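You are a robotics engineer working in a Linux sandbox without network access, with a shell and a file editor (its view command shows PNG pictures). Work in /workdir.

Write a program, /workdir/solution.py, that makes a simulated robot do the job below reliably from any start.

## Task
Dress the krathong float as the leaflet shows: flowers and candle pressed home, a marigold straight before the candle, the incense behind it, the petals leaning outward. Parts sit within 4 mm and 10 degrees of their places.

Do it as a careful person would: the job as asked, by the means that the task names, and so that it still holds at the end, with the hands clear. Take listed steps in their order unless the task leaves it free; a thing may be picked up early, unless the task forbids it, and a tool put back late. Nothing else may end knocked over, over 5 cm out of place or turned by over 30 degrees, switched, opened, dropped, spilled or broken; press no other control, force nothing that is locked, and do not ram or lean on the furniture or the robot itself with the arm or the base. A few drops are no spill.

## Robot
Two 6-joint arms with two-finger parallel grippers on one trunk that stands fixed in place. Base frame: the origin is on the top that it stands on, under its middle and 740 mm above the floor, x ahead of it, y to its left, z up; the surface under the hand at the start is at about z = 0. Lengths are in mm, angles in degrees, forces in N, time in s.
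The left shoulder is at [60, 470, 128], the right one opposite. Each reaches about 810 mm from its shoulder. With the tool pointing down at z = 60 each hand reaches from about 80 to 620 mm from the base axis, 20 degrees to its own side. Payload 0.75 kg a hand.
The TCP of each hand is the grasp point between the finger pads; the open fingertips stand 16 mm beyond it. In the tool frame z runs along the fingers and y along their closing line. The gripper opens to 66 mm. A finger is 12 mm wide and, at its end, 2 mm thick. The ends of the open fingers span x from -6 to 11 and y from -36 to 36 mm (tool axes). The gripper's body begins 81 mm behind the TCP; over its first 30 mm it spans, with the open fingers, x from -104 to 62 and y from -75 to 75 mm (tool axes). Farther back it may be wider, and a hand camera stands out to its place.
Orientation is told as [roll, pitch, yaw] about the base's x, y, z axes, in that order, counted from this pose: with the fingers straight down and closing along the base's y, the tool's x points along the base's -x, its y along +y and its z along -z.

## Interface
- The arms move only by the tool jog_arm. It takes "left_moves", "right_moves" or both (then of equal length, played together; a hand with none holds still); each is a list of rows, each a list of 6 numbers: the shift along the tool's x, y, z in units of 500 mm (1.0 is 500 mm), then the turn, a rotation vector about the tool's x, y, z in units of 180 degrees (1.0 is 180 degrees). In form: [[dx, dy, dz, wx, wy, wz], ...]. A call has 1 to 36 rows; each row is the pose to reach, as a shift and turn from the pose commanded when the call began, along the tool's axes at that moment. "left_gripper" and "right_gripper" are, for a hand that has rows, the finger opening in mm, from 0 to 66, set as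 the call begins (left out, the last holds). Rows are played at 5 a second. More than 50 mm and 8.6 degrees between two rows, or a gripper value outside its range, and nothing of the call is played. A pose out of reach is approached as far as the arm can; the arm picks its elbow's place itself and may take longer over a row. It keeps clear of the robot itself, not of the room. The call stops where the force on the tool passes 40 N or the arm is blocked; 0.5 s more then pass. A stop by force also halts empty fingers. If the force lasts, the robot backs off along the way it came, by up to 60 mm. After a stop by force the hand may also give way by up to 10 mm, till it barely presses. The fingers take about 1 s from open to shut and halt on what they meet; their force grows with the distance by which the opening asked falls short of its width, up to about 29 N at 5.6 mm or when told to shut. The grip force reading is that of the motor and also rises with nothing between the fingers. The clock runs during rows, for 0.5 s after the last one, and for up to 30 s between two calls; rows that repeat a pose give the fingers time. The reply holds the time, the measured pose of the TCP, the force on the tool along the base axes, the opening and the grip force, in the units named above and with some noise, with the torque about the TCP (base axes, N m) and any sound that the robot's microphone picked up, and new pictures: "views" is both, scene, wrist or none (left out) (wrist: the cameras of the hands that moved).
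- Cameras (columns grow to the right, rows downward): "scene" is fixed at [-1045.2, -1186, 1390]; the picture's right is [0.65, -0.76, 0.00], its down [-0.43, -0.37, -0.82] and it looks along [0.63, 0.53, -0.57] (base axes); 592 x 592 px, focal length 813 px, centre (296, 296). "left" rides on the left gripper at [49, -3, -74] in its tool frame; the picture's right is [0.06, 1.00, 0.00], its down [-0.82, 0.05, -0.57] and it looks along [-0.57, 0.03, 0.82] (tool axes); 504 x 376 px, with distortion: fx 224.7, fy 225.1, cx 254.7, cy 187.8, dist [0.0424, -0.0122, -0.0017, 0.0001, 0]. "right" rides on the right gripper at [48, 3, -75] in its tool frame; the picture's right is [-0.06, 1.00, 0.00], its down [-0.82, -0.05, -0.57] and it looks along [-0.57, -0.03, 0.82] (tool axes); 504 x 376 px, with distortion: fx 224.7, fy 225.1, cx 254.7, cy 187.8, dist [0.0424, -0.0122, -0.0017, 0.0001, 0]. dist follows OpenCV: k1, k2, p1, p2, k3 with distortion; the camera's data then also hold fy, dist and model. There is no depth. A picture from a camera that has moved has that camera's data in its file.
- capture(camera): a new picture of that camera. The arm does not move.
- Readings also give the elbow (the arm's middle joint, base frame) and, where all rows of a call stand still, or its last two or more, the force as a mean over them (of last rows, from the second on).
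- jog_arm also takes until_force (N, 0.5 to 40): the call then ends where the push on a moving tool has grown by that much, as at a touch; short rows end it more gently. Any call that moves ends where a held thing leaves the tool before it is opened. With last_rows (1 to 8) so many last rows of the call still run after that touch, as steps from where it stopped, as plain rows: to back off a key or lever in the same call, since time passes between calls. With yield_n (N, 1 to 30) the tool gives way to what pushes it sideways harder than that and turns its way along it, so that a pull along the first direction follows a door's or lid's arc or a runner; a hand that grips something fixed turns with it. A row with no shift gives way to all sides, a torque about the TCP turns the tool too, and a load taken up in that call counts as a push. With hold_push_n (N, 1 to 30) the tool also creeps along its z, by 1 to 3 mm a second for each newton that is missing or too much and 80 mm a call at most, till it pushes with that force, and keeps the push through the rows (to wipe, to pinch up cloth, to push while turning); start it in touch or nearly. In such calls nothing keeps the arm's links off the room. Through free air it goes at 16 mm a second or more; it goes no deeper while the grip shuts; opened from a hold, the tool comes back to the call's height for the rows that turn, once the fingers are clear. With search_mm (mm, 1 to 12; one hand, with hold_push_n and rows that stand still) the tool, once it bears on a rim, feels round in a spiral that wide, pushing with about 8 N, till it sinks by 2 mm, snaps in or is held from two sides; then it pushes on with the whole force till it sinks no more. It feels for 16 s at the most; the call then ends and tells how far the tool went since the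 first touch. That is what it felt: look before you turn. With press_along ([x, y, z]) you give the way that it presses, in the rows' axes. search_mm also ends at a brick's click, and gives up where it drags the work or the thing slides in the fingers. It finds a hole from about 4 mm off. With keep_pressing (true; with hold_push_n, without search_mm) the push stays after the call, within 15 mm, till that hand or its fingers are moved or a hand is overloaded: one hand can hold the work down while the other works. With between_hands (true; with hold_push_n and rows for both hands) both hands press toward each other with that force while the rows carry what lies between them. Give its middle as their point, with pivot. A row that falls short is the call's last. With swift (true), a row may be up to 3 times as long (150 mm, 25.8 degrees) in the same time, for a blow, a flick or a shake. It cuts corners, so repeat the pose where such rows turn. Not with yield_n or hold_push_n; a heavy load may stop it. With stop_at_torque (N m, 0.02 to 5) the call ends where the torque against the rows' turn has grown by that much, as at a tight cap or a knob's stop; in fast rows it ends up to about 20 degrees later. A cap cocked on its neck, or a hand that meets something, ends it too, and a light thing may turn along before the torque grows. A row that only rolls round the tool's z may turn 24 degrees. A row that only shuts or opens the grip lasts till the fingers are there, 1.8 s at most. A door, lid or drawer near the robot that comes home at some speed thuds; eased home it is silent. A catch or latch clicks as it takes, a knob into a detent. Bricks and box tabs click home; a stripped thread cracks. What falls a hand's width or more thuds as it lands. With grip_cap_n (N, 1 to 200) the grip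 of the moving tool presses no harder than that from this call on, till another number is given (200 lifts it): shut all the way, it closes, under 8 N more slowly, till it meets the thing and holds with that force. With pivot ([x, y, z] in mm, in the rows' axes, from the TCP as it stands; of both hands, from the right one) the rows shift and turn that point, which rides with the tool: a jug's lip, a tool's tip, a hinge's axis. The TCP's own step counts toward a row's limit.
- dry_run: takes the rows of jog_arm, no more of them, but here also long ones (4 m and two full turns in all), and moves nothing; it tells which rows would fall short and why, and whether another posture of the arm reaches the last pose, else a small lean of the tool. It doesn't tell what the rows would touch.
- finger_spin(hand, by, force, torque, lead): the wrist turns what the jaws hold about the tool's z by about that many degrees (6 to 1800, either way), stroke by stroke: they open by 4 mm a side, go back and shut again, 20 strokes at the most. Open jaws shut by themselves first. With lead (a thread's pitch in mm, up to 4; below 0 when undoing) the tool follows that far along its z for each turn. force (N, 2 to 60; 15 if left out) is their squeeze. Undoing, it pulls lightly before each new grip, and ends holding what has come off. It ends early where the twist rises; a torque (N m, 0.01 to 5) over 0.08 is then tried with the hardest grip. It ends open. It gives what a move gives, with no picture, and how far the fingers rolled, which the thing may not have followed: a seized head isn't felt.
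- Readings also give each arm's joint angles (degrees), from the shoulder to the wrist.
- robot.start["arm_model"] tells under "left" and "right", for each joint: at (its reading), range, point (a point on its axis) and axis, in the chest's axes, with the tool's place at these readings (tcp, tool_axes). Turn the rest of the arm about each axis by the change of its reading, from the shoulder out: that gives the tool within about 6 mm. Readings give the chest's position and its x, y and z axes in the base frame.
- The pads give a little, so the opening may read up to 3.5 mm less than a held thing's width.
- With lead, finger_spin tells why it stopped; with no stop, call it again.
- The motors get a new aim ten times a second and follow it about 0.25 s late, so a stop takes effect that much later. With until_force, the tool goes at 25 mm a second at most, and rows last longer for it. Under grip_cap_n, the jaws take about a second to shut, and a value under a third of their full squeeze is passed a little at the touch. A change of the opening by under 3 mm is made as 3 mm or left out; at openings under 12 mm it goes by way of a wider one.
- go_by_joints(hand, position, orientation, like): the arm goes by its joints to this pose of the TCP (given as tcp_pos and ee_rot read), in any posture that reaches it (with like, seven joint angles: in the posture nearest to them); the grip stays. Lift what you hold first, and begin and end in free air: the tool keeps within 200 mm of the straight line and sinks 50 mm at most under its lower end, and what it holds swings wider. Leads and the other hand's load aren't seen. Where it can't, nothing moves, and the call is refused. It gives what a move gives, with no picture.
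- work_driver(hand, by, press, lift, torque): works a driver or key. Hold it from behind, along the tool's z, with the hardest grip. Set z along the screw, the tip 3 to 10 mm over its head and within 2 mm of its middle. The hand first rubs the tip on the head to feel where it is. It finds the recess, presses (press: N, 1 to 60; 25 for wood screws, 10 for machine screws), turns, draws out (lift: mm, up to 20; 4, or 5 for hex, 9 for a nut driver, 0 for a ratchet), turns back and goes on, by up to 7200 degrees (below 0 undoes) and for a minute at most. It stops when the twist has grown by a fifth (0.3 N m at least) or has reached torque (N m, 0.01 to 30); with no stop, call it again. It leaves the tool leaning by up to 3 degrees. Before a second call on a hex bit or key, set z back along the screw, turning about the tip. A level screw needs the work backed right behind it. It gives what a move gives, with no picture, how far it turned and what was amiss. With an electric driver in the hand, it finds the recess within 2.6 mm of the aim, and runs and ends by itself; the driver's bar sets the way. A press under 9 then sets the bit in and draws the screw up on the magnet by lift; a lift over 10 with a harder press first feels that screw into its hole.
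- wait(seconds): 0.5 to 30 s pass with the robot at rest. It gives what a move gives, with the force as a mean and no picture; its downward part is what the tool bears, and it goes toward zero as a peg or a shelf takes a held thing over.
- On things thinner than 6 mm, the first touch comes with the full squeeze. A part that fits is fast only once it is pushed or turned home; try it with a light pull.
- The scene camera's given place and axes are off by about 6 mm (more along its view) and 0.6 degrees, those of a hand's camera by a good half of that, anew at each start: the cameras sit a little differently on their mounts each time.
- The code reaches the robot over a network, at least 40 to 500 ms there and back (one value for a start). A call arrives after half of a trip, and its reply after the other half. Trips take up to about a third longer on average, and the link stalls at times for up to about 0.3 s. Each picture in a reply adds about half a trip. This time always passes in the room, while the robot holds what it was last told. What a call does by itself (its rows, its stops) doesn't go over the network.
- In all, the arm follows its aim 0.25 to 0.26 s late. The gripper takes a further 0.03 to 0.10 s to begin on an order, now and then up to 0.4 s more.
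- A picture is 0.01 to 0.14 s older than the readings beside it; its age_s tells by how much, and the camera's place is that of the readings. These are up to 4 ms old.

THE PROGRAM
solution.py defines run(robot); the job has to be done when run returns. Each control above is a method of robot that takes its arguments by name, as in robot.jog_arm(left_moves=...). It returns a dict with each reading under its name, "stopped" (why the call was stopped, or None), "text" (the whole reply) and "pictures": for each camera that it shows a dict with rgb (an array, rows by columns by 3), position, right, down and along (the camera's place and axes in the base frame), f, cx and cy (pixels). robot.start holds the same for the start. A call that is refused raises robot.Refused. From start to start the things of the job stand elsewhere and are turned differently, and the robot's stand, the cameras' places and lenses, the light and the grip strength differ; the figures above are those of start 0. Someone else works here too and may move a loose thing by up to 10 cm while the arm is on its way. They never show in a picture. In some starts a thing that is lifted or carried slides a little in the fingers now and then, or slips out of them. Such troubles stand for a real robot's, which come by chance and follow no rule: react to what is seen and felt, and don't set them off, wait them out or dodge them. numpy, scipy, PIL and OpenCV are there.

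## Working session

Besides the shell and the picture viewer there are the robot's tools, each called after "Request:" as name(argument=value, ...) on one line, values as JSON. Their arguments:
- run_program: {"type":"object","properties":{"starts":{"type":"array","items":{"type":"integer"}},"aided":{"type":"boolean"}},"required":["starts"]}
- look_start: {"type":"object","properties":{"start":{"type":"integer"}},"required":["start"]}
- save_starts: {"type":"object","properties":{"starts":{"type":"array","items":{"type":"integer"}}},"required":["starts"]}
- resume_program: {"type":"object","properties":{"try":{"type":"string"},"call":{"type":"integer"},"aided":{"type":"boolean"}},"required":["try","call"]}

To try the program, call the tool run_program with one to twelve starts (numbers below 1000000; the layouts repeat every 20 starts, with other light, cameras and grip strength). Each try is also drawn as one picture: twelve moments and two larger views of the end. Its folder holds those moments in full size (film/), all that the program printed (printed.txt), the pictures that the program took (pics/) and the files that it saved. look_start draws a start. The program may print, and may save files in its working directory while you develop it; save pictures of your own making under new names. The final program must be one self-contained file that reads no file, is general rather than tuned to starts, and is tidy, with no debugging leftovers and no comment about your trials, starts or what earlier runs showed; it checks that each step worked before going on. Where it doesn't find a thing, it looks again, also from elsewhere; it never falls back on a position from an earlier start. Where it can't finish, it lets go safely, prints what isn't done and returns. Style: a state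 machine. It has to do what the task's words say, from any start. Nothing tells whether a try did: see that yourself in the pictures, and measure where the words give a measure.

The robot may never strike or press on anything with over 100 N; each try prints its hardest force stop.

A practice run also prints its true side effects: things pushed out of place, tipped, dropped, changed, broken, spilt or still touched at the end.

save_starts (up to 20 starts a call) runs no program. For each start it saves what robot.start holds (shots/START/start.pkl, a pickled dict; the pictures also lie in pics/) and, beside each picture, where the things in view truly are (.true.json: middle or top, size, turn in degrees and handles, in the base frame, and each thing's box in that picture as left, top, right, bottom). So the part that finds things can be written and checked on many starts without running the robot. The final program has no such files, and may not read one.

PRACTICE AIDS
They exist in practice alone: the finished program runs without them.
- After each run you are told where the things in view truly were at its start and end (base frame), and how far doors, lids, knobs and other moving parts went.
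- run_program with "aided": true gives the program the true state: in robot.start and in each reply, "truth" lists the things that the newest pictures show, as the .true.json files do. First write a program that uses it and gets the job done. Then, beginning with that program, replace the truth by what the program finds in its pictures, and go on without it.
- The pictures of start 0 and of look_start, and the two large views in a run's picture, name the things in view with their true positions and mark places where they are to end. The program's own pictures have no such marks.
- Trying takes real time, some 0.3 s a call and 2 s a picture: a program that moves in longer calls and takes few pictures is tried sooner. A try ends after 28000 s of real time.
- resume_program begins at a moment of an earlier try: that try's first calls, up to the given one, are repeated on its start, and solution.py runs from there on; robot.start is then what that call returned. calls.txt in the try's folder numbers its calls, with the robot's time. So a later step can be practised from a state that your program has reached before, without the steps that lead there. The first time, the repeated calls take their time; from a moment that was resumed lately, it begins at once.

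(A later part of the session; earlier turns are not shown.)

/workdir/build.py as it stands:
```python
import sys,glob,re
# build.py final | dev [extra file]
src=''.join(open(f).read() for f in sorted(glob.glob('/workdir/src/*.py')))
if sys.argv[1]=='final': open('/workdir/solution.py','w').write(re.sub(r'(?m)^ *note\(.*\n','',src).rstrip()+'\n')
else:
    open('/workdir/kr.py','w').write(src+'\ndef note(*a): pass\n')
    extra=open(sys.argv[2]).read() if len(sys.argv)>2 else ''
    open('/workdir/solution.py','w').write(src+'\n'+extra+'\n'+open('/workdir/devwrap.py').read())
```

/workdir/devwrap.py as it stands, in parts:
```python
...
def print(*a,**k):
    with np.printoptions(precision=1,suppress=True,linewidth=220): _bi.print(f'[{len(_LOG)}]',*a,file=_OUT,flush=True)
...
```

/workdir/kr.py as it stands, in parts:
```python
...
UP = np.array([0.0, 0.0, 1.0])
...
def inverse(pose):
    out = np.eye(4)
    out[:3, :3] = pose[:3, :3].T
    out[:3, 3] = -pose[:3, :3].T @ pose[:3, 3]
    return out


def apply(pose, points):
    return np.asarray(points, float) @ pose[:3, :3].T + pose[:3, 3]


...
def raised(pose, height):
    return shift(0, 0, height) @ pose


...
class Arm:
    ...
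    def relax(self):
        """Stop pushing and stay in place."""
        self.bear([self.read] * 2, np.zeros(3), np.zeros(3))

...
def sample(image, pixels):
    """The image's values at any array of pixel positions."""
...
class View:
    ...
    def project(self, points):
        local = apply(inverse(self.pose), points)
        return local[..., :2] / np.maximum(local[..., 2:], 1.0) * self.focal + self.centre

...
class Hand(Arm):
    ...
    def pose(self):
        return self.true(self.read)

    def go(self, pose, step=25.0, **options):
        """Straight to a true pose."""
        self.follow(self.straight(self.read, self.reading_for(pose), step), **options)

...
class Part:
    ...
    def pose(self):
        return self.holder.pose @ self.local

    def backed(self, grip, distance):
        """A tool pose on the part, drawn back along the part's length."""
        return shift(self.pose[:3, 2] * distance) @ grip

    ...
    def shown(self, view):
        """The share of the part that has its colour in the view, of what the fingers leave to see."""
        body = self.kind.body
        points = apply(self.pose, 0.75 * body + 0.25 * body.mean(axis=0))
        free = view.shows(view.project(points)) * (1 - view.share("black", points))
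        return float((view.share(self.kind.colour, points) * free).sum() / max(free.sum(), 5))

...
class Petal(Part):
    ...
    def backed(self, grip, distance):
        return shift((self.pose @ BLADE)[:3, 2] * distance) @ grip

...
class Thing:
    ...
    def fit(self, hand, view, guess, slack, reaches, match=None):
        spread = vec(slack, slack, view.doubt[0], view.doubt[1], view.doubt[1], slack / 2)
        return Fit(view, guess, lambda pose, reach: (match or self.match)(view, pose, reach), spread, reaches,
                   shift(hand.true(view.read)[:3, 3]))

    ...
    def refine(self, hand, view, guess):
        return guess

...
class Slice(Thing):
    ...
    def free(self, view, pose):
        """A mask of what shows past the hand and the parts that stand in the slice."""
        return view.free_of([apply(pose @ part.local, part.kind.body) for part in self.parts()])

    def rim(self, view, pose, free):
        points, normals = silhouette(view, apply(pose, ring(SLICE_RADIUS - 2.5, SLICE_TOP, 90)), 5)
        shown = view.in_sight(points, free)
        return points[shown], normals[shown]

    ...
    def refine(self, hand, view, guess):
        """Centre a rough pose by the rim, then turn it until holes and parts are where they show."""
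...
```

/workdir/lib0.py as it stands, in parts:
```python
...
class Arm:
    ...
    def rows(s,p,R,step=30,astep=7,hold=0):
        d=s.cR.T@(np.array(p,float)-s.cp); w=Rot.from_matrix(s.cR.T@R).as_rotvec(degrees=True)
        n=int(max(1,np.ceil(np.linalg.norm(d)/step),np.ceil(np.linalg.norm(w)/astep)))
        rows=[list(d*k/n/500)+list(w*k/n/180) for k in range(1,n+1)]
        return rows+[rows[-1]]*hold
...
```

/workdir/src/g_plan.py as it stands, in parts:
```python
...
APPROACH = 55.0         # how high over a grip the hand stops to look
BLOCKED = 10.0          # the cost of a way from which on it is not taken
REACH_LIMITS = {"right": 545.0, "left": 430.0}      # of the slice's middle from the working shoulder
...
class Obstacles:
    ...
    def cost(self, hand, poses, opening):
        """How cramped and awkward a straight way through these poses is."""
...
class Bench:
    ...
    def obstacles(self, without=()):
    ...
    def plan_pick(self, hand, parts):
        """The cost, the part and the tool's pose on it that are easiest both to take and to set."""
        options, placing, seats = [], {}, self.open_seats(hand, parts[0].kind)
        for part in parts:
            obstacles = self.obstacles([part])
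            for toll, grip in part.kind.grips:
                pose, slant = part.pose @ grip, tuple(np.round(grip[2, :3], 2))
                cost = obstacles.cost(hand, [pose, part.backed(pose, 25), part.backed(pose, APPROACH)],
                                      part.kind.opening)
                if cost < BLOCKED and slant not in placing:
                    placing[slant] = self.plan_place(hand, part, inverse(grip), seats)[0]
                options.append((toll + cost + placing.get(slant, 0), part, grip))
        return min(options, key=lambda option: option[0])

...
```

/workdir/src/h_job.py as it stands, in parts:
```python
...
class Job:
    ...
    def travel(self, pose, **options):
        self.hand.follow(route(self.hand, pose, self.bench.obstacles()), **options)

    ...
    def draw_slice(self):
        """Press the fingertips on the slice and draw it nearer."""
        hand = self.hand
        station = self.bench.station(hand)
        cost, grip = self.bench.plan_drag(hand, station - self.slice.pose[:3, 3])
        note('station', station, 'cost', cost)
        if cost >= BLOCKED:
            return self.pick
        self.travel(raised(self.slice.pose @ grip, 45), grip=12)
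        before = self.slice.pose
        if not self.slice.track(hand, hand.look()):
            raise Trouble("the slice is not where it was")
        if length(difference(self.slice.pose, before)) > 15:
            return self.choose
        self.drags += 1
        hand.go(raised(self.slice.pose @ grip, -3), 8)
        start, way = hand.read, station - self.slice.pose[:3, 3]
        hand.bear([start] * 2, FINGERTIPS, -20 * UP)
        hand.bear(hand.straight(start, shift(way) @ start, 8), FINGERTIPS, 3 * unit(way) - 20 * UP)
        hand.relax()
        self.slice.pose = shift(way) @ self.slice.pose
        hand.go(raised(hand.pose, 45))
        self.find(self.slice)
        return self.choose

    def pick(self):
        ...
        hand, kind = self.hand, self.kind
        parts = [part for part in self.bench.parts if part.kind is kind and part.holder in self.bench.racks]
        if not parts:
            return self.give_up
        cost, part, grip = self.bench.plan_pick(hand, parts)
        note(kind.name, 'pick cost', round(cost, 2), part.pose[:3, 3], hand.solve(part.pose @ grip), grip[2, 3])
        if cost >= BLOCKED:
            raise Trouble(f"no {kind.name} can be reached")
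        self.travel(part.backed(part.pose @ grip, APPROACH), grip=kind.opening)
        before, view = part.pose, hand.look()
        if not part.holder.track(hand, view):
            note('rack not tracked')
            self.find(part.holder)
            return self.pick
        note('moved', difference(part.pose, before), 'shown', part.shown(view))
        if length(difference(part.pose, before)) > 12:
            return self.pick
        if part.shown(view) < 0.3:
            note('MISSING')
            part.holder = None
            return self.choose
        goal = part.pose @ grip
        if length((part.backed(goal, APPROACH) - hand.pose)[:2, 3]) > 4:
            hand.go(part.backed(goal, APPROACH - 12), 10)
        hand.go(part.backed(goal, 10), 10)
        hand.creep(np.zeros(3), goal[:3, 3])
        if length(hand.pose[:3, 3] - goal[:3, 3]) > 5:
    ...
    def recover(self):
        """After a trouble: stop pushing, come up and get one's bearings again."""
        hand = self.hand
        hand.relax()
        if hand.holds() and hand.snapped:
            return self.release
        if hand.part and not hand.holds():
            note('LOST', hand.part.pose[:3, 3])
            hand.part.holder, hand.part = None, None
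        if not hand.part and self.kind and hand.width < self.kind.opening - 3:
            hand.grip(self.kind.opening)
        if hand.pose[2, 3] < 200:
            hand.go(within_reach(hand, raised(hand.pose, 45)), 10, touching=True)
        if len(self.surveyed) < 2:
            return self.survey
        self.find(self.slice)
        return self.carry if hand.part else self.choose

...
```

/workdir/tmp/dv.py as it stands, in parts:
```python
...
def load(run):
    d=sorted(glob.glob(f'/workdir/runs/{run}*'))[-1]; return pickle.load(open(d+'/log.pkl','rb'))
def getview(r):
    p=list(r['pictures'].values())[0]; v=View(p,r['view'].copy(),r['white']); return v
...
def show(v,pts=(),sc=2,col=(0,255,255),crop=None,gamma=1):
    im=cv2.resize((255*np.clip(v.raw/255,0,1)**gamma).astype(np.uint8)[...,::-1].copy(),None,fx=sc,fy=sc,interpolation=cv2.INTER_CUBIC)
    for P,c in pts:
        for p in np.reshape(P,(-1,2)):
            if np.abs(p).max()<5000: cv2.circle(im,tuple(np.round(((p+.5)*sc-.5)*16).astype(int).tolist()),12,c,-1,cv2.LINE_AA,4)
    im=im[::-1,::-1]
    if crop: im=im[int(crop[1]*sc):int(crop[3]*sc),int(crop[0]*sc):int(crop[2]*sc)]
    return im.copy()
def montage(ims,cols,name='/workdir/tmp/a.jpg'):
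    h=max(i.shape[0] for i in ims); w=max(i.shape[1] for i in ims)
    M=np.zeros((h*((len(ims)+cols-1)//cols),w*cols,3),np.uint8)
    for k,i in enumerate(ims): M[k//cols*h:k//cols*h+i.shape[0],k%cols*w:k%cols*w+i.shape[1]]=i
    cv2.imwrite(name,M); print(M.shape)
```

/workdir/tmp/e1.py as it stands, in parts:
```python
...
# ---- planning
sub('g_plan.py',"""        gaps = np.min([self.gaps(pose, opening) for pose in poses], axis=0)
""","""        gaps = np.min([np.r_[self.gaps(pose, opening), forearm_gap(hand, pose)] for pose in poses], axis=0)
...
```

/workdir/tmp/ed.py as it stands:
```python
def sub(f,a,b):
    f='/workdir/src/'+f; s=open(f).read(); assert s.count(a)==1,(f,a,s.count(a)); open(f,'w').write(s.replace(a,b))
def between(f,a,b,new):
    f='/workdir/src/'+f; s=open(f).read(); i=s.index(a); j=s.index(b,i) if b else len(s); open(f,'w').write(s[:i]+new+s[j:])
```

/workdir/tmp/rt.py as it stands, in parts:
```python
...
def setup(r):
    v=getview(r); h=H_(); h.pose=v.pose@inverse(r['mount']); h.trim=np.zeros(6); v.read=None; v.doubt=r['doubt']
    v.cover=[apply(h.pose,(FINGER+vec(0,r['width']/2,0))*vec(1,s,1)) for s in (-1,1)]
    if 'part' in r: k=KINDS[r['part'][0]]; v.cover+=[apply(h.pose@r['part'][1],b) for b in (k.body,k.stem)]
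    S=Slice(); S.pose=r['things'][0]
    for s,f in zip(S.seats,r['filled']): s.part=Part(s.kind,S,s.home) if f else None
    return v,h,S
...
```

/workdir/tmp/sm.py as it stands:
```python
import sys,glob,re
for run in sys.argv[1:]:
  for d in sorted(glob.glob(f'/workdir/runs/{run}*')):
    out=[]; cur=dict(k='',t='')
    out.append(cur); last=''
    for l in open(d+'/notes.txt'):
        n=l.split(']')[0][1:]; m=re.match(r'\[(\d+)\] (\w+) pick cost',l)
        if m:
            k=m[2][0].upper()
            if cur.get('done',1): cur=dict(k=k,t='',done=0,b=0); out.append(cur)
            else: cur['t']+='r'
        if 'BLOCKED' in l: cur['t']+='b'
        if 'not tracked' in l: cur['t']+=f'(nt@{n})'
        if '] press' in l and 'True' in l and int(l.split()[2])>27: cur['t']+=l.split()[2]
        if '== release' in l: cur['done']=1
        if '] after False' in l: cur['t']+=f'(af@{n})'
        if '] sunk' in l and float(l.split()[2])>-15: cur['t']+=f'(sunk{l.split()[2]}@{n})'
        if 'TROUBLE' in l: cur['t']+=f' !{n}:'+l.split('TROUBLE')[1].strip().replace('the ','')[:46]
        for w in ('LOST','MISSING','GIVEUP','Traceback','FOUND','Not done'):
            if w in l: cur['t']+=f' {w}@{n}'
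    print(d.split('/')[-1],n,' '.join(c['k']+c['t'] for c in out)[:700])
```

View /workdir/tmp/a.jpg

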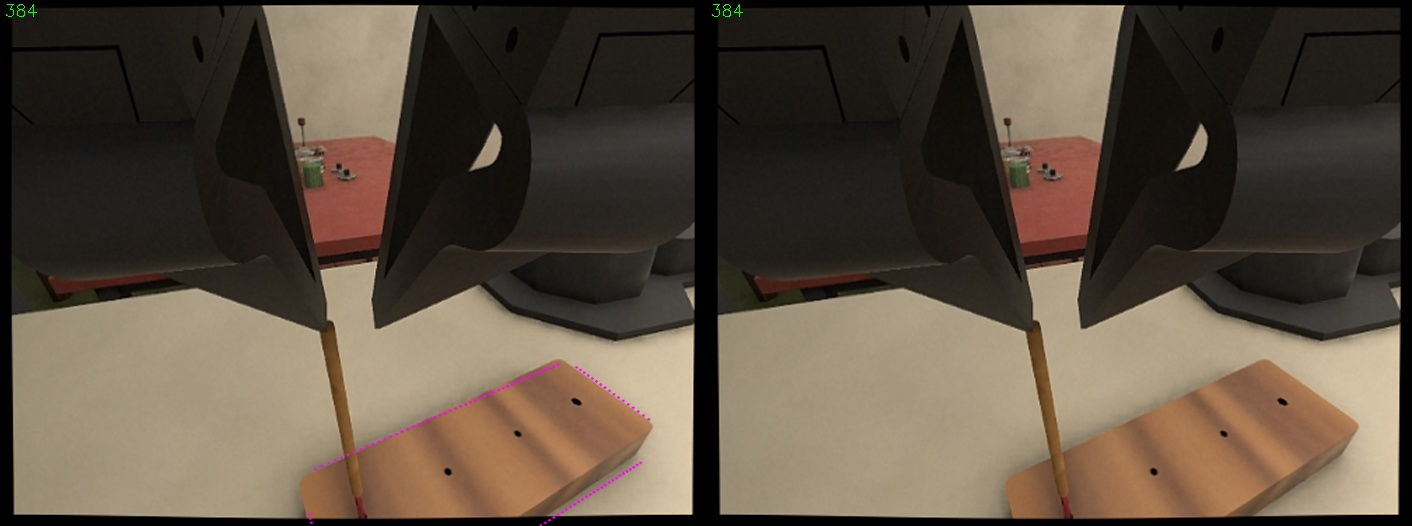

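```bash
cd /workdir/tmp && python - <<'E'
from dv import *
for run in ('027_start1','027_start3','021_start5','021_start6'):
    L=load(run); C=[]
    for i,r in enumerate(L):
        if 'part' in r and r['part'][0]=='incense':
            v=getview(r); F=v.pose@inverse(r['mount'])@r['part'][1]; px=v.project(apply(F,np.outer(np.arange(48,72,4),UP)))
            C+=list(np.c_[sample(v.red,px),sample(v.blue,px),sample(v.bright,px)])
    print(run,np.percentile(C,[10,50,90],axis=0).T.round(2).tolist())
E
grep -h -A12 "incense pick" ../runs/027_start*/notes.txt | grep -E "shown|in hand|width" | cut -c1-150;  grep -h "after" ../runs/027_start*/notes.txt | awk '{printf "%s%s ",substr($3,1,1),$4}'
```

```text
027_start1 [[0.31, 0.33, 0.36], [-0.61, -0.57, -0.53], [0.51, 0.61, 0.7]]
027_start3 [[0.31, 0.33, 0.35], [-0.64, -0.59, -0.53], [0.47, 0.51, 0.66]]
021_start5 [[0.3, 0.31, 0.33], [-0.57, -0.54, -0.51], [0.49, 0.56, 0.62]]
021_start6 [[0.32, 0.34, 0.37], [-0.63, -0.58, -0.55], [0.4, 0.5, 0.54]]
[310] moved [ 2.6 -1.3  0.   0.   0.  -0.8] shown 0.96
[314] width 3.5 [-0.8  0.5  0.5 -0.6  0.8  0. ]
[317] in hand [ 0.6 -0.1 -0.2  0.  -0.1 -0. ] 85 90 [0. 0.]
[351] moved [-1.7  2.   0.   0.   0.  -0. ] shown 0.96
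[355] width 3.8 [ 0.  -0.7 -0.7 -1.5  1.4  0.4]
[384] moved [1.  0.6 0.  0.  0.  1.6] shown 0.27
[294] moved [ 0.1  3.2  0.   0.   0.  -0.4] shown 0.93
[297] width 3.8 [-0.2  0.  -0.9 -0.5  1.1 -0.2]
[300] in hand [ 0.1 -0.1  0.1 -0.  -0.9  0. ] 85 87 [-0.  0.]
[325] moved [-0.1 -2.   0.   0.   0.   0.1] shown 0.97
[328] width 3.8 [-1.2  0.8 -1.2 -0.6  2.1 -0.1]
[367] moved [-0.1 -0.3  0.   0.   0.  -0.1] shown 0.92
[370] width 3.8 [ 1.   0.2 -0.3 -0.4  1.8  0.1]
T1.0 T1.0 T1.0 T0.99 T0.99 T0.99 T1.0 T1.0 T1.0 T1.0 T1.0 T1.0 T1.0 T0.33 T0.4 T0.51 T0.31 T0.44 T0.54 T0.43 T0.3 T0.52 T0.34 T1.0 T0.99 T1.0 T0.99 T1.0 T0.99 T1.0 T1.0 T1.0 T1.0 T1.0 T1.0 T0.99 T0.67 T0.27 T0.58 T0.21 T0.64 T0.56 T0.5 T0.63 T0.48 T0.65 T0.2 T0.46 
```

```bash
cd /workdir/tmp && python - <<'E'
from ed import *
sub('h_job.py','self.travel(part.backed(part.pose @ grip, APPROACH), grip=kind.opening)','self.travel(part.backed(part.pose @ grip, APPROACH), grip=max(kind.opening, WIDE))')
sub('g_plan.py','''                cost = obstacles.cost(hand, [pose, part.backed(pose, 25), part.backed(pose, APPROACH)],
                                      part.kind.opening)''','''                cost = obstacles.cost(hand, [pose, part.backed(pose, 25), part.backed(pose, APPROACH)],
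                                      max(part.kind.opening, WIDE))''')
sub('g_plan.py','BLOCKED = 10.0 ','WIDE = 28.0             # the least opening with which it goes round a part\nBLOCKED = 10.0 ')
sub('h_job.py','''        if part.shown(view) < 0.3:
''','''        if part.shown(view) < 0.1:
''')
sub('h_job.py','''        hand.relax()
        hand.go(raised(hand.pose, 45), 10)
        return self.inspect''','''        hand.relax()
        hand.go(raised(hand.pose, 45), 10, grip=12)
        return self.inspect''')
sub('h_job.py','''        if not hand.part and self.kind and hand.width < self.kind.opening - 3:''','''        if not hand.part and self.kind and hand.width < self.kind.opening - 3:''')
E
sed -i "s/if '\] sunk' in l and float(l.split()\[2\])>-15: cur\['t'\]+=.*/if 'PUSH' in l: cur['t']+='p'/" sm.py
cd .. && python build.py dev
```

```text
(no output)
```

Request:
run_program(starts=[2,4,7,8,11,12], aided=true)

```text
start 2: the program ran to its end; ended at 873 s after 564 calls; force stops 0; side effects: none; picture: runs/028_start2/film.png
truly, at the start (base frame, mm): banana trunk slice middle [270.0, 68.0, 18.0], turned 80.0 degrees; folded leaf petal middle [181.0, 343.0, 50.0], turned -101.0 degrees; folded leaf petal middle [165.0, 254.0, 50.0], turned -101.0 degrees; folded leaf petal middle [239.0, 332.0, 50.0], turned -101.0 degrees; folded leaf petal middle [222.0, 243.0, 50.0], turned -101.0 degrees; folded leaf petal middle [296.0, 321.0, 50.0], turned -101.0 degrees; folded leaf petal middle [279.0, 233.0, 50.0], turned -101.0 degrees; folded leaf petal middle [353.0, 311.0, 50.0], turned -101.0 degrees; folded leaf petal middle [336.0, 222.0, 50.0], turned -101.0 degrees; incense stick middle [259.0, -296.0, 74.0], turned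 -67.0 degrees; incense stick middle [305.0, -277.0, 74.0], turned -67.0 degrees; incense stick middle [351.0, -257.0, 74.0], turned -67.0 degrees; marigold flower middle [258.0, -122.0, 28.0], turned -89.0 degrees; marigold flower middle [313.0, -121.0, 28.0], turned -89.0 degrees; globe amaranth flower middle [314.0, -176.0, 27.0], turned -89.0 degrees; marigold flower middle [368.0, -120.0, 28.0], turned -89.0 degrees
truly, at the end (base frame, mm): banana trunk slice middle [217.0, 84.0, 18.0], turned 69.0 degrees; folded leaf petal middle [216.0, 171.0, 60.0], turned -179.0 degrees; folded leaf petal middle [154.0, 144.0, 60.0], turned -134.0 degrees; folded leaf petal middle [277.0, 147.0, 60.0], turned 136.0 degrees; folded leaf petal middle [304.0, 86.0, 60.0], turned 91.0 degrees; folded leaf petal middle [157.0, 21.0, 60.0], turned -44.0 degrees; folded leaf petal middle [280.0, 24.0, 60.0], turned 46.0 degrees; folded leaf petal middle [220.0, -3.0, 60.0], turned 1.0 degrees; incense stick middle [196.0, 73.0, 84.0], turned 107.0 degrees; incense stick middle [196.0, 92.0, 84.0], turned 76.0 degrees; incense stick middle [209.0, 106.0, 84.0], turned 76.0 degrees; marigold flower middle [236.0, 133.0, 38.0], turned 173.0 degrees; globe amaranth flower middle [239.0, 36.0, 37.0], turned 99.0 degrees; marigold flower middle [168.0, 103.0, 38.0], turned 79.0 degrees; globe amaranth flower middle [266.0, 105.0, 37.0], turned -18.0 degrees; marigold flower middle [198.0, 35.0, 38.0], turned 17.0 degrees
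[562] == choose
[562] == finish

start 4: the program ran to its end; ended at 1116 s after 566 calls; force stops 0; side effects: none; picture: runs/028_start4/film.png
truly, at the start (base frame, mm): banana trunk slice middle [357.0, 110.0, 18.0], turned -7.0 degrees; folded leaf petal middle [154.0, 364.0, 50.0], turned -73.0 degrees; folded leaf petal middle [180.0, 277.0, 50.0], turned -73.0 degrees; folded leaf petal middle [210.0, 380.0, 50.0], turned -73.0 degrees; folded leaf petal middle [236.0, 294.0, 50.0], turned -73.0 degrees; folded leaf petal middle [266.0, 397.0, 50.0], turned -73.0 degrees; folded leaf petal middle [291.0, 310.0, 50.0], turned -73.0 degrees; folded leaf petal middle [321.0, 413.0, 50.0], turned -73.0 degrees; folded leaf petal middle [347.0, 327.0, 50.0], turned -73.0 degrees; incense stick middle [262.0, -271.0, 74.0], turned -100.0 degrees; incense stick middle [312.0, -279.0, 74.0], turned -100.0 degrees; incense stick middle [361.0, -288.0, 74.0], turned -100.0 degrees; marigold flower middle [248.0, -35.0, 28.0], turned -113.0 degrees; globe amaranth flower middle [226.0, -86.0, 27.0], turned -113.0 degrees; marigold flower middle [298.0, -56.0, 28.0], turned -113.0 degrees; globe amaranth flower middle [277.0, -107.0, 27.0], turned -113.0 degrees
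truly, at the end (base frame, mm): banana trunk slice middle [242.0, 109.0, 18.0], turned -29.0 degrees; folded leaf petal middle [188.0, 177.0, 60.0], turned -142.0 degrees; folded leaf petal middle [156.0, 119.0, 60.0], turned -97.0 degrees; folded leaf petal middle [252.0, 195.0, 60.0], turned 173.0 degrees; folded leaf petal middle [174.0, 55.0, 60.0], turned -52.0 degrees; folded leaf petal middle [310.0, 163.0, 60.0], turned 128.0 degrees; folded leaf petal middle [328.0, 98.0, 60.0], turned 83.0 degrees; folded leaf petal middle [295.0, 41.0, 60.0], turned 38.0 degrees; folded leaf petal middle [232.0, 23.0, 60.0], turned -7.0 degrees; incense stick middle [260.0, 112.0, 84.0], turned -149.0 degrees; incense stick middle [253.0, 129.0, 84.0], turned -146.0 degrees; incense stick middle [233.0, 132.0, 84.0], turned 121.0 degrees; marigold flower middle [216.0, 63.0, 38.0], turned -145.0 degrees; globe amaranth flower middle [293.0, 124.0, 37.0], turned 174.0 degrees; marigold flower middle [196.0, 135.0, 38.0], turned 29.0 degrees; globe amaranth flower middle [191.0, 95.0, 37.0], turned -49.0 degrees
[565] == choose
[565] == finish

start 7: the program ran to its end; ended at 1082 s after 693 calls; force stops 0; side effects: none; picture: runs/028_start7/film.png
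truly, at the start (base frame, mm): banana trunk slice middle [326.0, 93.0, 18.0], turned 166.0 degrees; folded leaf petal middle [258.0, 414.0, 50.0], turned -105.0 degrees; folded leaf petal middle [314.0, 399.0, 50.0], turned -105.0 degrees; folded leaf petal middle [291.0, 312.0, 50.0], turned -105.0 degrees; folded leaf petal middle [370.0, 384.0, 50.0], turned -105.0 degrees; folded leaf petal middle [347.0, 297.0, 50.0], turned -105.0 degrees; folded leaf petal middle [426.0, 369.0, 50.0], turned -105.0 degrees; folded leaf petal middle [403.0, 282.0, 50.0], turned -105.0 degrees; incense stick middle [335.0, -301.0, 74.0], turned -69.0 degrees; incense stick middle [381.0, -283.0, 74.0], turned -69.0 degrees; marigold flower middle [271.0, -130.0, 28.0], turned -85.0 degrees; globe amaranth flower middle [275.0, -185.0, 27.0], turned -85.0 degrees; marigold flower middle [326.0, -126.0, 28.0], turned -85.0 degrees; globe amaranth flower middle [330.0, -181.0, 27.0], turned -85.0 degrees; marigold flower middle [380.0, -121.0, 28.0], turned -85.0 degrees; globe amaranth flower middle [385.0, -176.0, 27.0], turned -85.0 degrees
truly, at the end (base frame, mm): banana trunk slice middle [227.0, 108.0, 18.0], turned 163.0 degrees; folded leaf petal middle [219.0, 194.0, 60.0], turned -175.0 degrees; folded leaf petal middle [160.0, 163.0, 60.0], turned -130.0 degrees; folded leaf petal middle [283.0, 174.0, 60.0], turned 140.0 degrees; folded leaf petal middle [313.0, 115.0, 60.0], turned 95.0 degrees; folded leaf petal middle [140.0, 100.0, 60.0], turned -85.0 degrees; folded leaf petal middle [172.0, 41.0, 60.0], turned -40.0 degrees; folded leaf petal middle [235.0, 21.0, 60.0], turned 5.0 degrees; folded leaf petal middle [293.0, 52.0, 60.0], turned 50.0 degrees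; incense stick middle [367.0, -316.0, 84.0], turned -25.0 degrees; incense stick middle [376.0, -267.0, 91.0], turned -126.0 degrees; incense stick middle [240.0, 87.0, 84.0], turned 124.0 degrees; marigold flower middle [243.0, 159.0, 38.0], turned -144.0 degrees; globe amaranth flower middle [251.0, 61.0, 37.0], turned -136.0 degrees; marigold flower middle [211.0, 57.0, 38.0], turned 19.0 degrees; globe amaranth flower middle [274.0, 133.0, 37.0], turned 97.0 degrees
[692] == choose
[692] == finish

start 8: the program ran to its end; ended at 766 s after 537 calls; force stops 0; side effects: none; picture: runs/028_start8/film.png
truly, at the start (base frame, mm): banana trunk slice middle [422.0, 145.0, 18.0], turned -173.0 degrees; folded leaf petal middle [299.0, 496.0, 50.0], turned -126.0 degrees; folded leaf petal middle [246.0, 423.0, 50.0], turned -126.0 degrees; folded leaf petal middle [346.0, 461.0, 50.0], turned -126.0 degrees; folded leaf petal middle [293.0, 389.0, 50.0], turned -126.0 degrees; folded leaf petal middle [393.0, 427.0, 50.0], turned -126.0 degrees; folded leaf petal middle [340.0, 355.0, 50.0], turned -126.0 degrees; folded leaf petal middle [440.0, 393.0, 50.0], turned -126.0 degrees; folded leaf petal middle [386.0, 320.0, 50.0], turned -126.0 degrees; incense stick middle [319.0, -236.0, 74.0], turned -89.0 degrees; incense stick middle [369.0, -235.0, 74.0], turned -89.0 degrees; incense stick middle [419.0, -235.0, 74.0], turned -89.0 degrees; marigold flower middle [179.0, -83.0, 28.0], turned -70.0 degrees; globe amaranth flower middle [197.0, -135.0, 27.0], turned -70.0 degrees; marigold flower middle [231.0, -65.0, 28.0], turned -70.0 degrees; globe amaranth flower middle [249.0, -117.0, 27.0], turned -70.0 degrees
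truly, at the end (base frame, mm): banana trunk slice middle [238.0, 110.0, 18.0], turned 168.0 degrees; folded leaf petal middle [287.0, 182.0, 60.0], turned 146.0 degrees; folded leaf petal middle [222.0, 196.0, 60.0], turned -169.0 degrees; folded leaf petal middle [189.0, 38.0, 60.0], turned -34.0 degrees; folded leaf petal middle [166.0, 159.0, 60.0], turned -124.0 degrees; folded leaf petal middle [310.0, 62.0, 60.0], turned 56.0 degrees; folded leaf petal middle [152.0, 94.0, 60.0], turned -79.0 degrees; folded leaf petal middle [253.0, 25.0, 60.0], turned 11.0 degrees; folded leaf petal middle [323.0, 127.0, 60.0], turned 101.0 degrees; incense stick middle [254.0, 99.0, 84.0], turned 71.0 degrees; incense stick middle [238.0, 92.0, 84.0], turned 11.0 degrees; incense stick middle [220.0, 100.0, 84.0], turned -4.0 degrees; marigold flower middle [248.0, 162.0, 38.0], turned 115.0 degrees; marigold flower middle [227.0, 59.0, 38.0], turned -104.0 degrees; globe amaranth flower middle [209.0, 155.0, 37.0], turned 49.0 degrees; marigold flower middle [186.0, 121.0, 38.0], turned -40.0 degrees
[536] == choose
[536] == finish

start 11: the program ran to its end; ended at 793 s after 538 calls; force stops 0; side effects: none; picture: runs/028_start11/film.png
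truly, at the start (base frame, mm): banana trunk slice middle [365.0, 4.0, 18.0], turned -77.0 degrees; folded leaf petal middle [261.0, 366.0, 50.0], turned -109.0 degrees; folded leaf petal middle [231.0, 281.0, 50.0], turned -109.0 degrees; folded leaf petal middle [315.0, 347.0, 50.0], turned -109.0 degrees; folded leaf petal middle [285.0, 262.0, 50.0], turned -109.0 degrees; folded leaf petal middle [370.0, 327.0, 50.0], turned -109.0 degrees; folded leaf petal middle [340.0, 242.0, 50.0], turned -109.0 degrees; folded leaf petal middle [425.0, 308.0, 50.0], turned -109.0 degrees; folded leaf petal middle [395.0, 223.0, 50.0], turned -109.0 degrees; incense stick middle [323.0, -354.0, 74.0], turned -96.0 degrees; incense stick middle [373.0, -359.0, 74.0], turned -96.0 degrees; incense stick middle [423.0, -364.0, 74.0], turned -96.0 degrees; marigold flower middle [167.0, -167.0, 28.0], turned -92.0 degrees; globe amaranth flower middle [165.0, -222.0, 27.0], turned -92.0 degrees; marigold flower middle [222.0, -170.0, 28.0], turned -92.0 degrees; globe amaranth flower middle [220.0, -225.0, 27.0], turned -92.0 degrees
truly, at the end (base frame, mm): banana trunk slice middle [206.0, 68.0, 18.0], turned -93.0 degrees; folded leaf petal middle [177.0, 149.0, 60.0], turned -161.0 degrees; folded leaf petal middle [245.0, 146.0, 60.0], turned 154.0 degrees; folded leaf petal middle [128.0, 105.0, 60.0], turned -116.0 degrees; folded leaf petal middle [125.0, 38.0, 60.0], turned -71.0 degrees; folded leaf petal middle [288.0, 97.0, 60.0], turned 109.0 degrees; folded leaf petal middle [285.0, 30.0, 60.0], turned 64.0 degrees; folded leaf petal middle [169.0, -11.0, 60.0], turned -26.0 degrees; folded leaf petal middle [236.0, -14.0, 60.0], turned 19.0 degrees;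 incense stick middle [215.0, 86.0, 84.0], turned 124.0 degrees; incense stick middle [224.0, 63.0, 84.0], turned 112.0 degrees; incense stick middle [220.0, 51.0, 84.0], turned 49.0 degrees; marigold flower middle [259.0, 65.0, 38.0], turned 98.0 degrees; globe amaranth flower middle [171.0, 107.0, 37.0], turned 71.0 degrees; marigold flower middle [153.0, 70.0, 38.0], turned -130.0 degrees; globe amaranth flower middle [167.0, 32.0, 37.0], turned -165.0 degrees
[537] == choose
[537] == finish

start 12: the program ran to its end; ended at 344 s after 183 calls; force stops 0; side effects: none; picture: runs/028_start12/film.png
truly, at the start (base frame, mm): banana trunk slice middle [404.0, 121.0, 18.0], turned 151.0 degrees; folded leaf petal middle [269.0, 394.0, 50.0], turned -87.0 degrees; folded leaf petal middle [327.0, 397.0, 50.0], turned -87.0 degrees; folded leaf petal middle [385.0, 400.0, 50.0], turned -87.0 degrees; folded leaf petal middle [389.0, 310.0, 50.0], turned -87.0 degrees; folded leaf petal middle [443.0, 402.0, 50.0], turned -87.0 degrees; folded leaf petal middle [447.0, 313.0, 50.0], turned -87.0 degrees; incense stick middle [237.0, -242.0, 74.0], turned -89.0 degrees; incense stick middle [287.0, -241.0, 74.0], turned -89.0 degrees; incense stick middle [337.0, -241.0, 74.0], turned -89.0 degrees; marigold flower middle [296.0, -73.0, 28.0], turned -80.0 degrees; globe amaranth flower middle [305.0, -127.0, 27.0], turned -80.0 degrees; marigold flower middle [350.0, -63.0, 28.0], turned -80.0 degrees; globe amaranth flower middle [359.0, -117.0, 27.0], turned -80.0 degrees; marigold flower middle [404.0, -54.0, 28.0], turned -80.0 degrees; globe amaranth flower middle [414.0, -108.0, 27.0], turned -80.0 degrees
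truly, at the end (base frame, mm): banana trunk slice middle [404.0, 121.0, 18.0], turned 151.0 degrees; folded leaf petal middle [269.0, 394.0, 50.0], turned -87.0 degrees; folded leaf petal middle [274.0, 304.0, 50.0], turned -87.0 degrees; folded leaf petal middle [327.0, 397.0, 50.0], turned -87.0 degrees; folded leaf petal middle [331.0, 307.0, 50.0], turned -87.0 degrees; folded leaf petal middle [385.0, 400.0, 50.0], turned -87.0 degrees; folded leaf petal middle [389.0, 310.0, 50.0], turned -87.0 degrees; folded leaf petal middle [443.0, 402.0, 50.0], turned -87.0 degrees; folded leaf petal middle [447.0, 313.0, 50.0], turned -87.0 degrees; incense stick middle [237.0, -242.0, 74.0], turned -89.0 degrees; incense stick middle [287.0, -241.0, 74.0], turned -89.0 degrees; incense stick middle [337.0, -241.0, 74.0], turned -89.0 degrees; marigold flower middle [296.0, -73.0, 28.0], turned -80.0 degrees; globe amaranth flower middle [305.0, -127.0, 27.0], turned -80.0 degrees; marigold flower middle [350.0, -63.0, 28.0], turned -80.0 degrees; globe amaranth flower middle [359.0, -117.0, 27.0], turned -80.0 degrees
[183] Not done: 3 x incense not set in the slice.
[183] Not done: 8 x petal not set in the slice.
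```

```bash
cd /workdir/tmp; python sm.py 028 | cut -c1-520; grep -E "^\[([0-9]|[1-5][0-9])\]" ../runs/028_start12/notes.txt | cut -c1-150 | head -48
```

```text
028_start11 537  M31 M M M A A A Ab C I Ib I P P P P P P P P
028_start12 183  !36:slice shows too poorly to go by !54:slice shows too poorly to go by !72:slice shows too poorly to go by !90:slice shows too poorly to go by !108:slice shows too poorly to go by !126:slice shows too poorly to go by !144:slice shows too poorly to go by !162:slice shows too poorly to go by !180:slice shows too poorly to go by GIVEUP@182 Not done@183 Not done@183 Not done@183 Not done@183 Not done@183
028_start2 562  M M M Mb A A A A C Ibbb I I P Pb P !438:there is no clear way for left hand P P P P P
028_start4 565  Mbb M M31 M(nt@147)r A Abb Ab A C I I I P P P P P P P P
028_start7 692  Mb Mb M M A A A A Cb I Ir !332:incense is not in fingersr !342:incense is not in fingersr !353:incense is not in fingersr !363:incense is not in fingersr !374:incense is not in fingersr !384:incense is not in fingersr !394:incense is not in fingersr !405:incense is not in fingers GIVEUP@410r !415:incense is not in fingersr !425:incense is not in fingersr !436:incense is not in fingersr !446:incense is not in fingersr !457:incense is not in fingersr !468:incense is not in fingersr !478:incense is not
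028_start8 536  M M M M A A A A C I I Ib P Pb P P P P P P
[0] == survey
[7] agree 0 91 93 164 12 20 0
[7] slice [400.4 123.8] 155.3 trim [-7.1  3.4 -1.6] n 279 doubt [1.12, 1.12, 0.79, 0.35, 0.35, 0.15]
[9] agree 0 13 65 30 0 20 13
[9] agree 0 102 104 191 12 20 0
[9] slice [408.9 121.9] 156.1 trim [-10.7   3.8  -1.5] n 317 doubt [0.69, 0.5, 0.52, 0.24, 0.23, 0.13]
[11] agree 0 89 88 164 12 20 0
[11] slice [405.3 130.5] 156.3 trim [-7.8  4.1 -2.2] n 277 doubt [0.6, 0.58, 0.7, 0.21, 0.21, 0.14]
[13] agree 0 5 99 66 0 20 15
[13] agree 0 90 91 197 12 20 0
[13] slice [396.4 123.9] 155.6 trim [-4.4  2.9 -2.2] n 311 doubt [0.53, 0.67, 0.47, 0.24, 0.24, 0.11]
[15] agree 0 96 96 192 12 18 0
[15] slice [400.7 120.9] 155.5 trim [-8.2  2.9 -1.3] n 312 doubt [0.68, 0.75, 0.28, 0.3, 0.27, 0.1]
[15] offsets [0.  0.1 0.1 3.5 0.8 2.4] mount [-2.2  0.8  6.2]
[17] agree 0 14 80 58 0 20 11
[17] agree 0 94 93 168 12 20 0
[17] slice [408.5 131. ] 153.4 trim [-0.2 -0.1  0.2] n 286 doubt [0.95, 0.96, 0.65, 0.29, 0.3, 0.14]
[19] agree 69 69 0 69 69
[19] petal rack [366.6 363.4] 5.1 trim [-0.  0. -0.] n 69 doubt [1.95, 2.17, 1.07, 0.58, 0.47, 0.28]
[28] agree 0 3 83 6 0 20 16
[28] agree 0 1 77 6 0 20 15
[28] agree 0 83 93 144 8 20 0
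[28] slice [405.  110.1] 149.5 trim [-3.  -0.3 -4.5] n 243 doubt [1.11, 1.03, 0.85, 0.36, 0.33, 0.18]
[30] agree 0 25 67 49 1 20 11
[30] agree 0 40 67 72 2 20 10
[30] agree 0 41 67 72 2 20 10
[30] agree 0 41 67 73 2 20 11
[30] agree 0 42 67 75 2 20 11
[32] agree 0 68 89 132 5 20 2
[32] slice [408.2 109.2] 148.7 trim [-1.8 -0.5 -4.5] n 210 doubt [0.8, 0.67, 0.84, 0.31, 0.27, 0.22]
[34] agree 0 1 28 3 1 20 15
[34] agree 0 6 41 6 0 20 15
[34] agree 0 29 58 58 0 20 12
[34] agree 0 30 58 59 0 20 12
[34] agree 0 32 58 60 0 20 12
[36] agree 0 40 96 73 0 20 7
[36] agree 0 97 106 178 8 20 0
[36] slice [404.3 110.4] 149.6 trim [-4.3 -0.5 -4.5] n 291 doubt [0.59, 0.46, 0.49, 0.24, 0.22, 0.13]
[36] TROUBLE the slice shows too poorly to go by
[36] == recover
[38] == survey
[46] agree 0 50 84 76 2 20 2
[46] agree 0 68 84 126 7 20 2
[46] slice [406.1 109.9] 149.2 trim [-2.9 -0.4 -4.4] n 208 doubt [1.25, 1.1, 1.07, 0.39, 0.35, 0.22]
[48] agree 0 19 67 40 0 20 11
[48] agree 0 41 66 78 1 20 12
[48] agree 0 38 68 63 1 20 10
[48] agree 0 40 67 70 1 20 10
```

```bash
cd /workdir/tmp && awk -F'[][]' '$2>=268 && $2<=345' ../runs/028_start7/notes.txt | grep -vE "==|creep|probe|agree|\] slice" | cut -c1-150; python - <<'E'
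from dv import *
L=load('028_start7'); last=None
for i,r in enumerate(L[:700]):
    T=[(t['centre'],t['tilt']) for t in r.get('truth',[]) if 'incense' in t['name']]
    if T and T!=last and (i<345 and i>250 or i<40): print(i+1,r['tag'][:16],T)
    last=T or last
E
```

```text
[268] stick rack [ 356.6 -287.7] 21.8 trim [-0.9  0.2 -0.4] n 254 doubt [0.41, 0.34, 0.61, 0.25, 0.23, 0.18]
[268] moved [-1.2 -0.7  0.   0.   0.  -0.4] shown 1.0
[271] width 13.0 [-0.   0.9 -0.3 -1.9  1.7  0. ]
[272] place cost 0.01 seat 8 [ 59.6  21.7  90.   30.8  47.8 -61.2]
[275] in hand [ 0.1 -0.3  0.   0.7 -0.2 -0. ] 73 77 [0. 0.]
[275] off [-4.4 -4.7 23.9] turn [-1.9  1.2  0.7]
[277] in hand [ 0.1 -0.2  0.   0.5 -0.2 -0. ] 71 77 [0. 0.]
[277] off [-0.8  0.5 16.3] turn [ 0.1  0.  -0.1]
[280] off [2.4 1.  4.9] turn [-0.5 -0.2 -0.5]
[282] entered [1.  0.1 0.5] [-2.8 -5.7  7.3]
[282] BLOCKED
[285] in hand [ 0.   0.  -0.  -0.4  0.7 -0. ] 68 74 [-0.1  0. ]
[285] off [-0.6  1.7 27.4] turn [-0.7  0.5 -0.7]
[287] in hand [ 0.2 -0.  -0.  -0.1  0.9 -0. ] 67 73 [ 0.1 -0. ]
[287] off [ 1.9 -1.1 17.6] turn [-0.4  0.  -0.2]
[290] off [0.2 0.2 3.8] turn [-1.   1.1 -0.6]
[291] entered [-0.2 -1.1 -4. ] [-3.1 -3.3  0.4]
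[292] sunk -7.99 [0.5 1.2 2.8] 13.0
[293] sunk -18.22 [0.7 0.6 3.9] 13.0
[294] press 7 [ -1.3  -1.7 -14.5  -0.8  -1.1   0.9] [-2.5 -1.1  7. ] False
[295] press 11 [ -1.2  -1.7 -14.6  -0.8  -1.1   0.9] [ 0.5  1.9 14. ] False
[296] press 15 [ -1.8  -1.6 -15.6  -0.9  -1.2   1.1] [-1.2  1.9 17.4] True
[300] after True 1.0
[300] incense pick cost 0.01 [ 426.3 -259.8    4. ] [ 40.2  26.6  82.5 -22.2  88.6 130.4] 91.12
[303] stick rack [ 359.5 -288.3] 20.7 trim [ 0.9 -0.5 -0.8] n 257 doubt [0.21, 0.62, 0.68, 0.24, 0.15, 0.22]
[303] moved [ 3.4 -2.   0.   0.   0.  -1.2] shown 0.92
[307] width 3.3 [-0.4 -0.3 -1.5 -1.2  1.5 -0.1]
[308] place cost 0.01 seat 11 [ 59.1  16.3  93.   22.7  48.9 -48.4]
[311] in hand [ 0.7 -0.2  0.1  0.5 -0.2 -0. ] 84 89 [0.1 0. ]
[311] off [-1.4 -3.3 32.5] turn [-0.1  0.9  0.2]
[313] in hand [ 0.2 -0.3  0.4  0.3 -0.4 -0. ] 88 90 [-0.1  0. ]
[313] off [ 0.9  0.1 15.5] turn [0.2 0.  0.3]
[316] off [-0.4  0.3  2.8] turn [-0.7  0.7 -0.1]
[319] entered [-1.1 -1.6 -8. ] [-2.7 -4.3 -0.7]
[320] sunk -11.02 [0.6 1.2 1.9] 3.7
[321] sunk -22.14 [-0.5  0.3  4. ] 3.7
[325] after True 0.41
[325] incense pick cost 0.02 [ 382.9 -279.4    4. ] [  21.8   21.9   90.1   16.5   90.9 -145.9] 91.12
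[327] stick rack [ 347.2 -125.2] 5.3 trim [-0.5 -0.1 -0.2] n 33 doubt [4.1, 4.18, 1.83, 0.63, 0.43, 1.19]
[327] moved [-10.7 156.5   0.    0.    0.  -15.3] shown 0.06
[327] incense pick cost 0.02 [ 372.1 -122.9    4. ] [  38.3   34.6   68.7   23.2   92.6 -125.3] 91.12
[329] stick rack [ 347.3 -125.1] 5.5 trim [-0.2 -0.1 -0.1] n 60 doubt [2.19, 1.27, 1.55, 0.51, 0.46, 0.32]
[329] moved [0.1 0.2 0.  0.  0.  0.1] shown 0.76
[332] width 0.0 [-0.3  0.4 -2.9 -0.4  1.4 -0.2]
[332] TROUBLE the incense is not in the fingers
[337] incense pick cost 0.02 [ 372.2 -122.7    4. ] [  38.3   34.7   68.6   23.2   92.7 -125.3] 91.12
[339] stick rack [ 347.1 -125.1] 5.4 trim [-0.1 -0.  -0. ] n 62 doubt [2.29, 1.32, 1.73, 0.54, 0.5, 0.31]
[339] moved [-0.2 -0.   0.   0.   0.  -0. ] shown 0.68
[342] width 0.0 [-0.   1.4 -0.8 -0.1  0.8 -0.4]
[342] TROUBLE the incense is not in the fingers
1 travel<use<surve [([335.0, -301.0, 74.0], 1), ([381.0, -283.0, 74.0], 1)]
3 look_at<overview [([335.0, -301.0, 74.0], 1), ([381.0, -283.0, 74.0], 1), ([428.0, -265.0, 74.0], 1)]
13 look_at<calibrat [([335.0, -301.0, 74.0], 1), ([381.0, -283.0, 74.0], 1)]
17 look_at<find<cal [([335.0, -301.0, 74.0], 1), ([381.0, -283.0, 74.0], 1), ([428.0, -265.0, 74.0], 1)]
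19 look_at<find<sur [([335.0, -301.0, 74.0], 1), ([381.0, -283.0, 74.0], 1)]
22 look_at<overview [([335.0, -301.0, 74.0], 1), ([381.0, -283.0, 74.0], 1), ([428.0, -265.0, 74.0], 1)]
26 look_at<overview [([335.0, -301.0, 74.0], 1), ([381.0, -283.0, 74.0], 1)]
40 look_at<find<sur [([335.0, -301.0, 74.0], 1), ([381.0, -283.0, 74.0], 1), ([428.0, -265.0, 74.0], 1)]
255 sight<align [([335.0, -301.0, 74.0], 1), ([381.0, -283.0, 74.0], 1)]
268 pick [([335.0, -301.0, 74.0], 1), ([381.0, -283.0, 74.0], 1), ([428.0, -265.0, 74.0], 1)]
272 go<pick [([336.0, -299.0, 74.0], 1), ([383.0, -282.0, 74.0], 1), ([430.0, -265.0, 74.0], 1)]
275 sight<carry [([336.0, -299.0, 74.0], 1), ([383.0, -282.0, 74.0], 1)]
303 pick [([336.0, -299.0, 74.0], 1), ([383.0, -282.0, 74.0], 1), ([430.0, -265.0, 74.0], 1)]
307 grip<pick [([334.0, -300.0, 74.0], 1), ([381.0, -283.0, 74.0], 1), ([429.0, -265.0, 74.0], 2)]
308 go<pick [([336.0, -302.0, 106.0], 3), ([383.0, -284.0, 106.0], 3), ([431.0, -264.0, 107.0], 2)]
309 travel<carry [([367.0, -316.0, 84.0], 10), ([376.0, -267.0, 91.0], 10), ([288.0, -55.0, 155.0], 13)]
310 travel<carry [([367.0, -316.0, 84.0], 10), ([376.0, -267.0, 91.0], 10), ([270.0, -17.0, 139.0], 1)]
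312 go<align [([367.0, -316.0, 84.0], 10), ([376.0, -267.0, 91.0], 10), ([271.0, -14.0, 122.0], 0)]
314 creep<align [([367.0, -316.0, 84.0], 10), ([376.0, -267.0, 91.0], 10), ([272.0, -13.0, 117.0], 0)]
315 creep<align [([367.0, -316.0, 84.0], 10), ([376.0, -267.0, 91.0], 10), ([271.0, -13.0, 109.0], 1)]
317 creep<enter [([367.0, -316.0, 84.0], 10), ([376.0, -267.0, 91.0], 10), ([272.0, -13.0, 105.0], 2)]
318 lean_on<enter [([367.0, -316.0, 84.0], 10), ([376.0, -267.0, 91.0], 10), ([272.0, -12.0, 103.0], 2)]
319 lean_on<enter [([367.0, -316.0, 84.0], 10), ([376.0, -267.0, 91.0], 10), ([271.0, -13.0, 99.0], 1)]
320 go<sink [([367.0, -316.0, 84.0], 10), ([376.0, -267.0, 91.0], 10), ([271.0, -13.0, 95.0], 1)]
321 go<sink [([367.0, -316.0, 84.0], 10), ([376.0, -267.0, 91.0], 10), ([271.0, -13.0, 84.0], 1)]
323 grip<release [([367.0, -316.0, 84.0], 10), ([376.0, -267.0, 91.0], 10), ([272.0, -11.0, 84.0], 3)]
339 pick [([367.0, -316.0, 84.0], 10), ([376.0, -267.0, 91.0], 10)]
```

```bash
cd /workdir/tmp && python - <<'E'
from dv import *
L=load('021_start1')
for i in range(288,297):
    r=L[i]; print(i+1,r['tag'][:16],r.get('right_contact_force'),r.get('right_tcp_pos'),r.get('right_width'),(r.get('stopped') or '')[:50],[(t['centre'],t['tilt']) for t in r.get('truth',[]) if 'incense' in t['name']])
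E
cat > rc.py <<'E'
from rt import *
L=load('028_start12'); ims=[]
for n in (30,32,34):
    r=L[n-1]; v,h,S=setup(r); fit=S.fit(h,v,S.refine(h,v,S.pose),10.0,(12,6,3,2)); ok=np.abs(fit.misses)<1.3; print(fit.change,v.doubt)
    P=[(v.project(S.rim(v,fit.pose,S.free(v,fit.pose))[0]),(0,0,255)),(fit.rows[ok,5:7],(255,255,0)),(v.project(apply(fit.pose,[s.pose[:3,3] for s in S.seats])),(255,0,255))]
    ims.append(show(v,P,1.7,crop=(100,150,400,376)))
montage(ims,3)
E
python rc.py
```

```text
289 go<release [0.7, 1.0, -2.5] [271.5, 20.2, 128.8] 25.9  [([253.0, -301.0, 74.0], 1), ([302.0, -292.0, 74.0], 1), ([351.0, -283.0, 74.0], 1)]
290 release None None None  [([253.0, -301.0, 74.0], 1), ([302.0, -292.0, 74.0], 1), ([351.0, -283.0, 74.0], 1)]
291 travel<pick [4.5, 5.1, 1.9] [285.7, -170.0, 182.3] 15.0  [([253.0, -301.0, 74.0], 1), ([302.0, -292.0, 74.0], 1), ([351.0, -283.0, 74.0], 1)]
292 travel<pick [-0.3, 3.0, 22.0] [296.6, -289.4, 161.3] 14.7  [([253.0, -301.0, 74.0], 1), ([303.0, -292.0, 74.0], 2), ([351.0, -283.0, 74.0], 1)]
293 pick None None None  [([253.0, -301.0, 74.0], 1), ([303.0, -292.0, 74.0], 2), ([351.0, -283.0, 74.0], 1)]
294 go<pick [2.7, 3.4, 4.3] [297.6, -287.7, 161.7] 14.7 stopped in row 3 (right hand): the force on the to [([253.0, -301.0, 74.0], 1), ([303.0, -291.0, 74.0], 2), ([351.0, -283.0, 74.0], 1)]
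295 bear<relax<recov [-0.6, 3.8, 16.6] [297.8, -287.7, 161.3] 14.7  [([253.0, -301.0, 74.0], 1), ([303.0, -291.0, 74.0], 2), ([351.0, -283.0, 74.0], 1)]
296 go<recover [-1.5, 0.1, -3.2] [297.2, -289.1, 195.8] 15.0  [([253.0, -301.0, 74.0], 1), ([303.0, -292.0, 74.0], 2), ([351.0, -283.0, 74.0], 1)]
297 travel<look_at<f [-1.2, -3.5, -0.6] [241.2, -57.3, 212.4] 15.0  [([253.0, -301.0, 74.0], 1), ([303.0, -292.0, 74.0], 2), ([351.0, -283.0, 74.0], 1)]
[ 8.7  0.4  1.1  0.2  2.4 -0.2] [9.9 4. ]
[ 0.2 -0.1  0.8 -0.1  0.2 -0.1] [9.9 3.9]
[ 5.4 -5.6  0.1  1.4 -0.   0.7] [9.9 4. ]
(384, 1530, 3)
```

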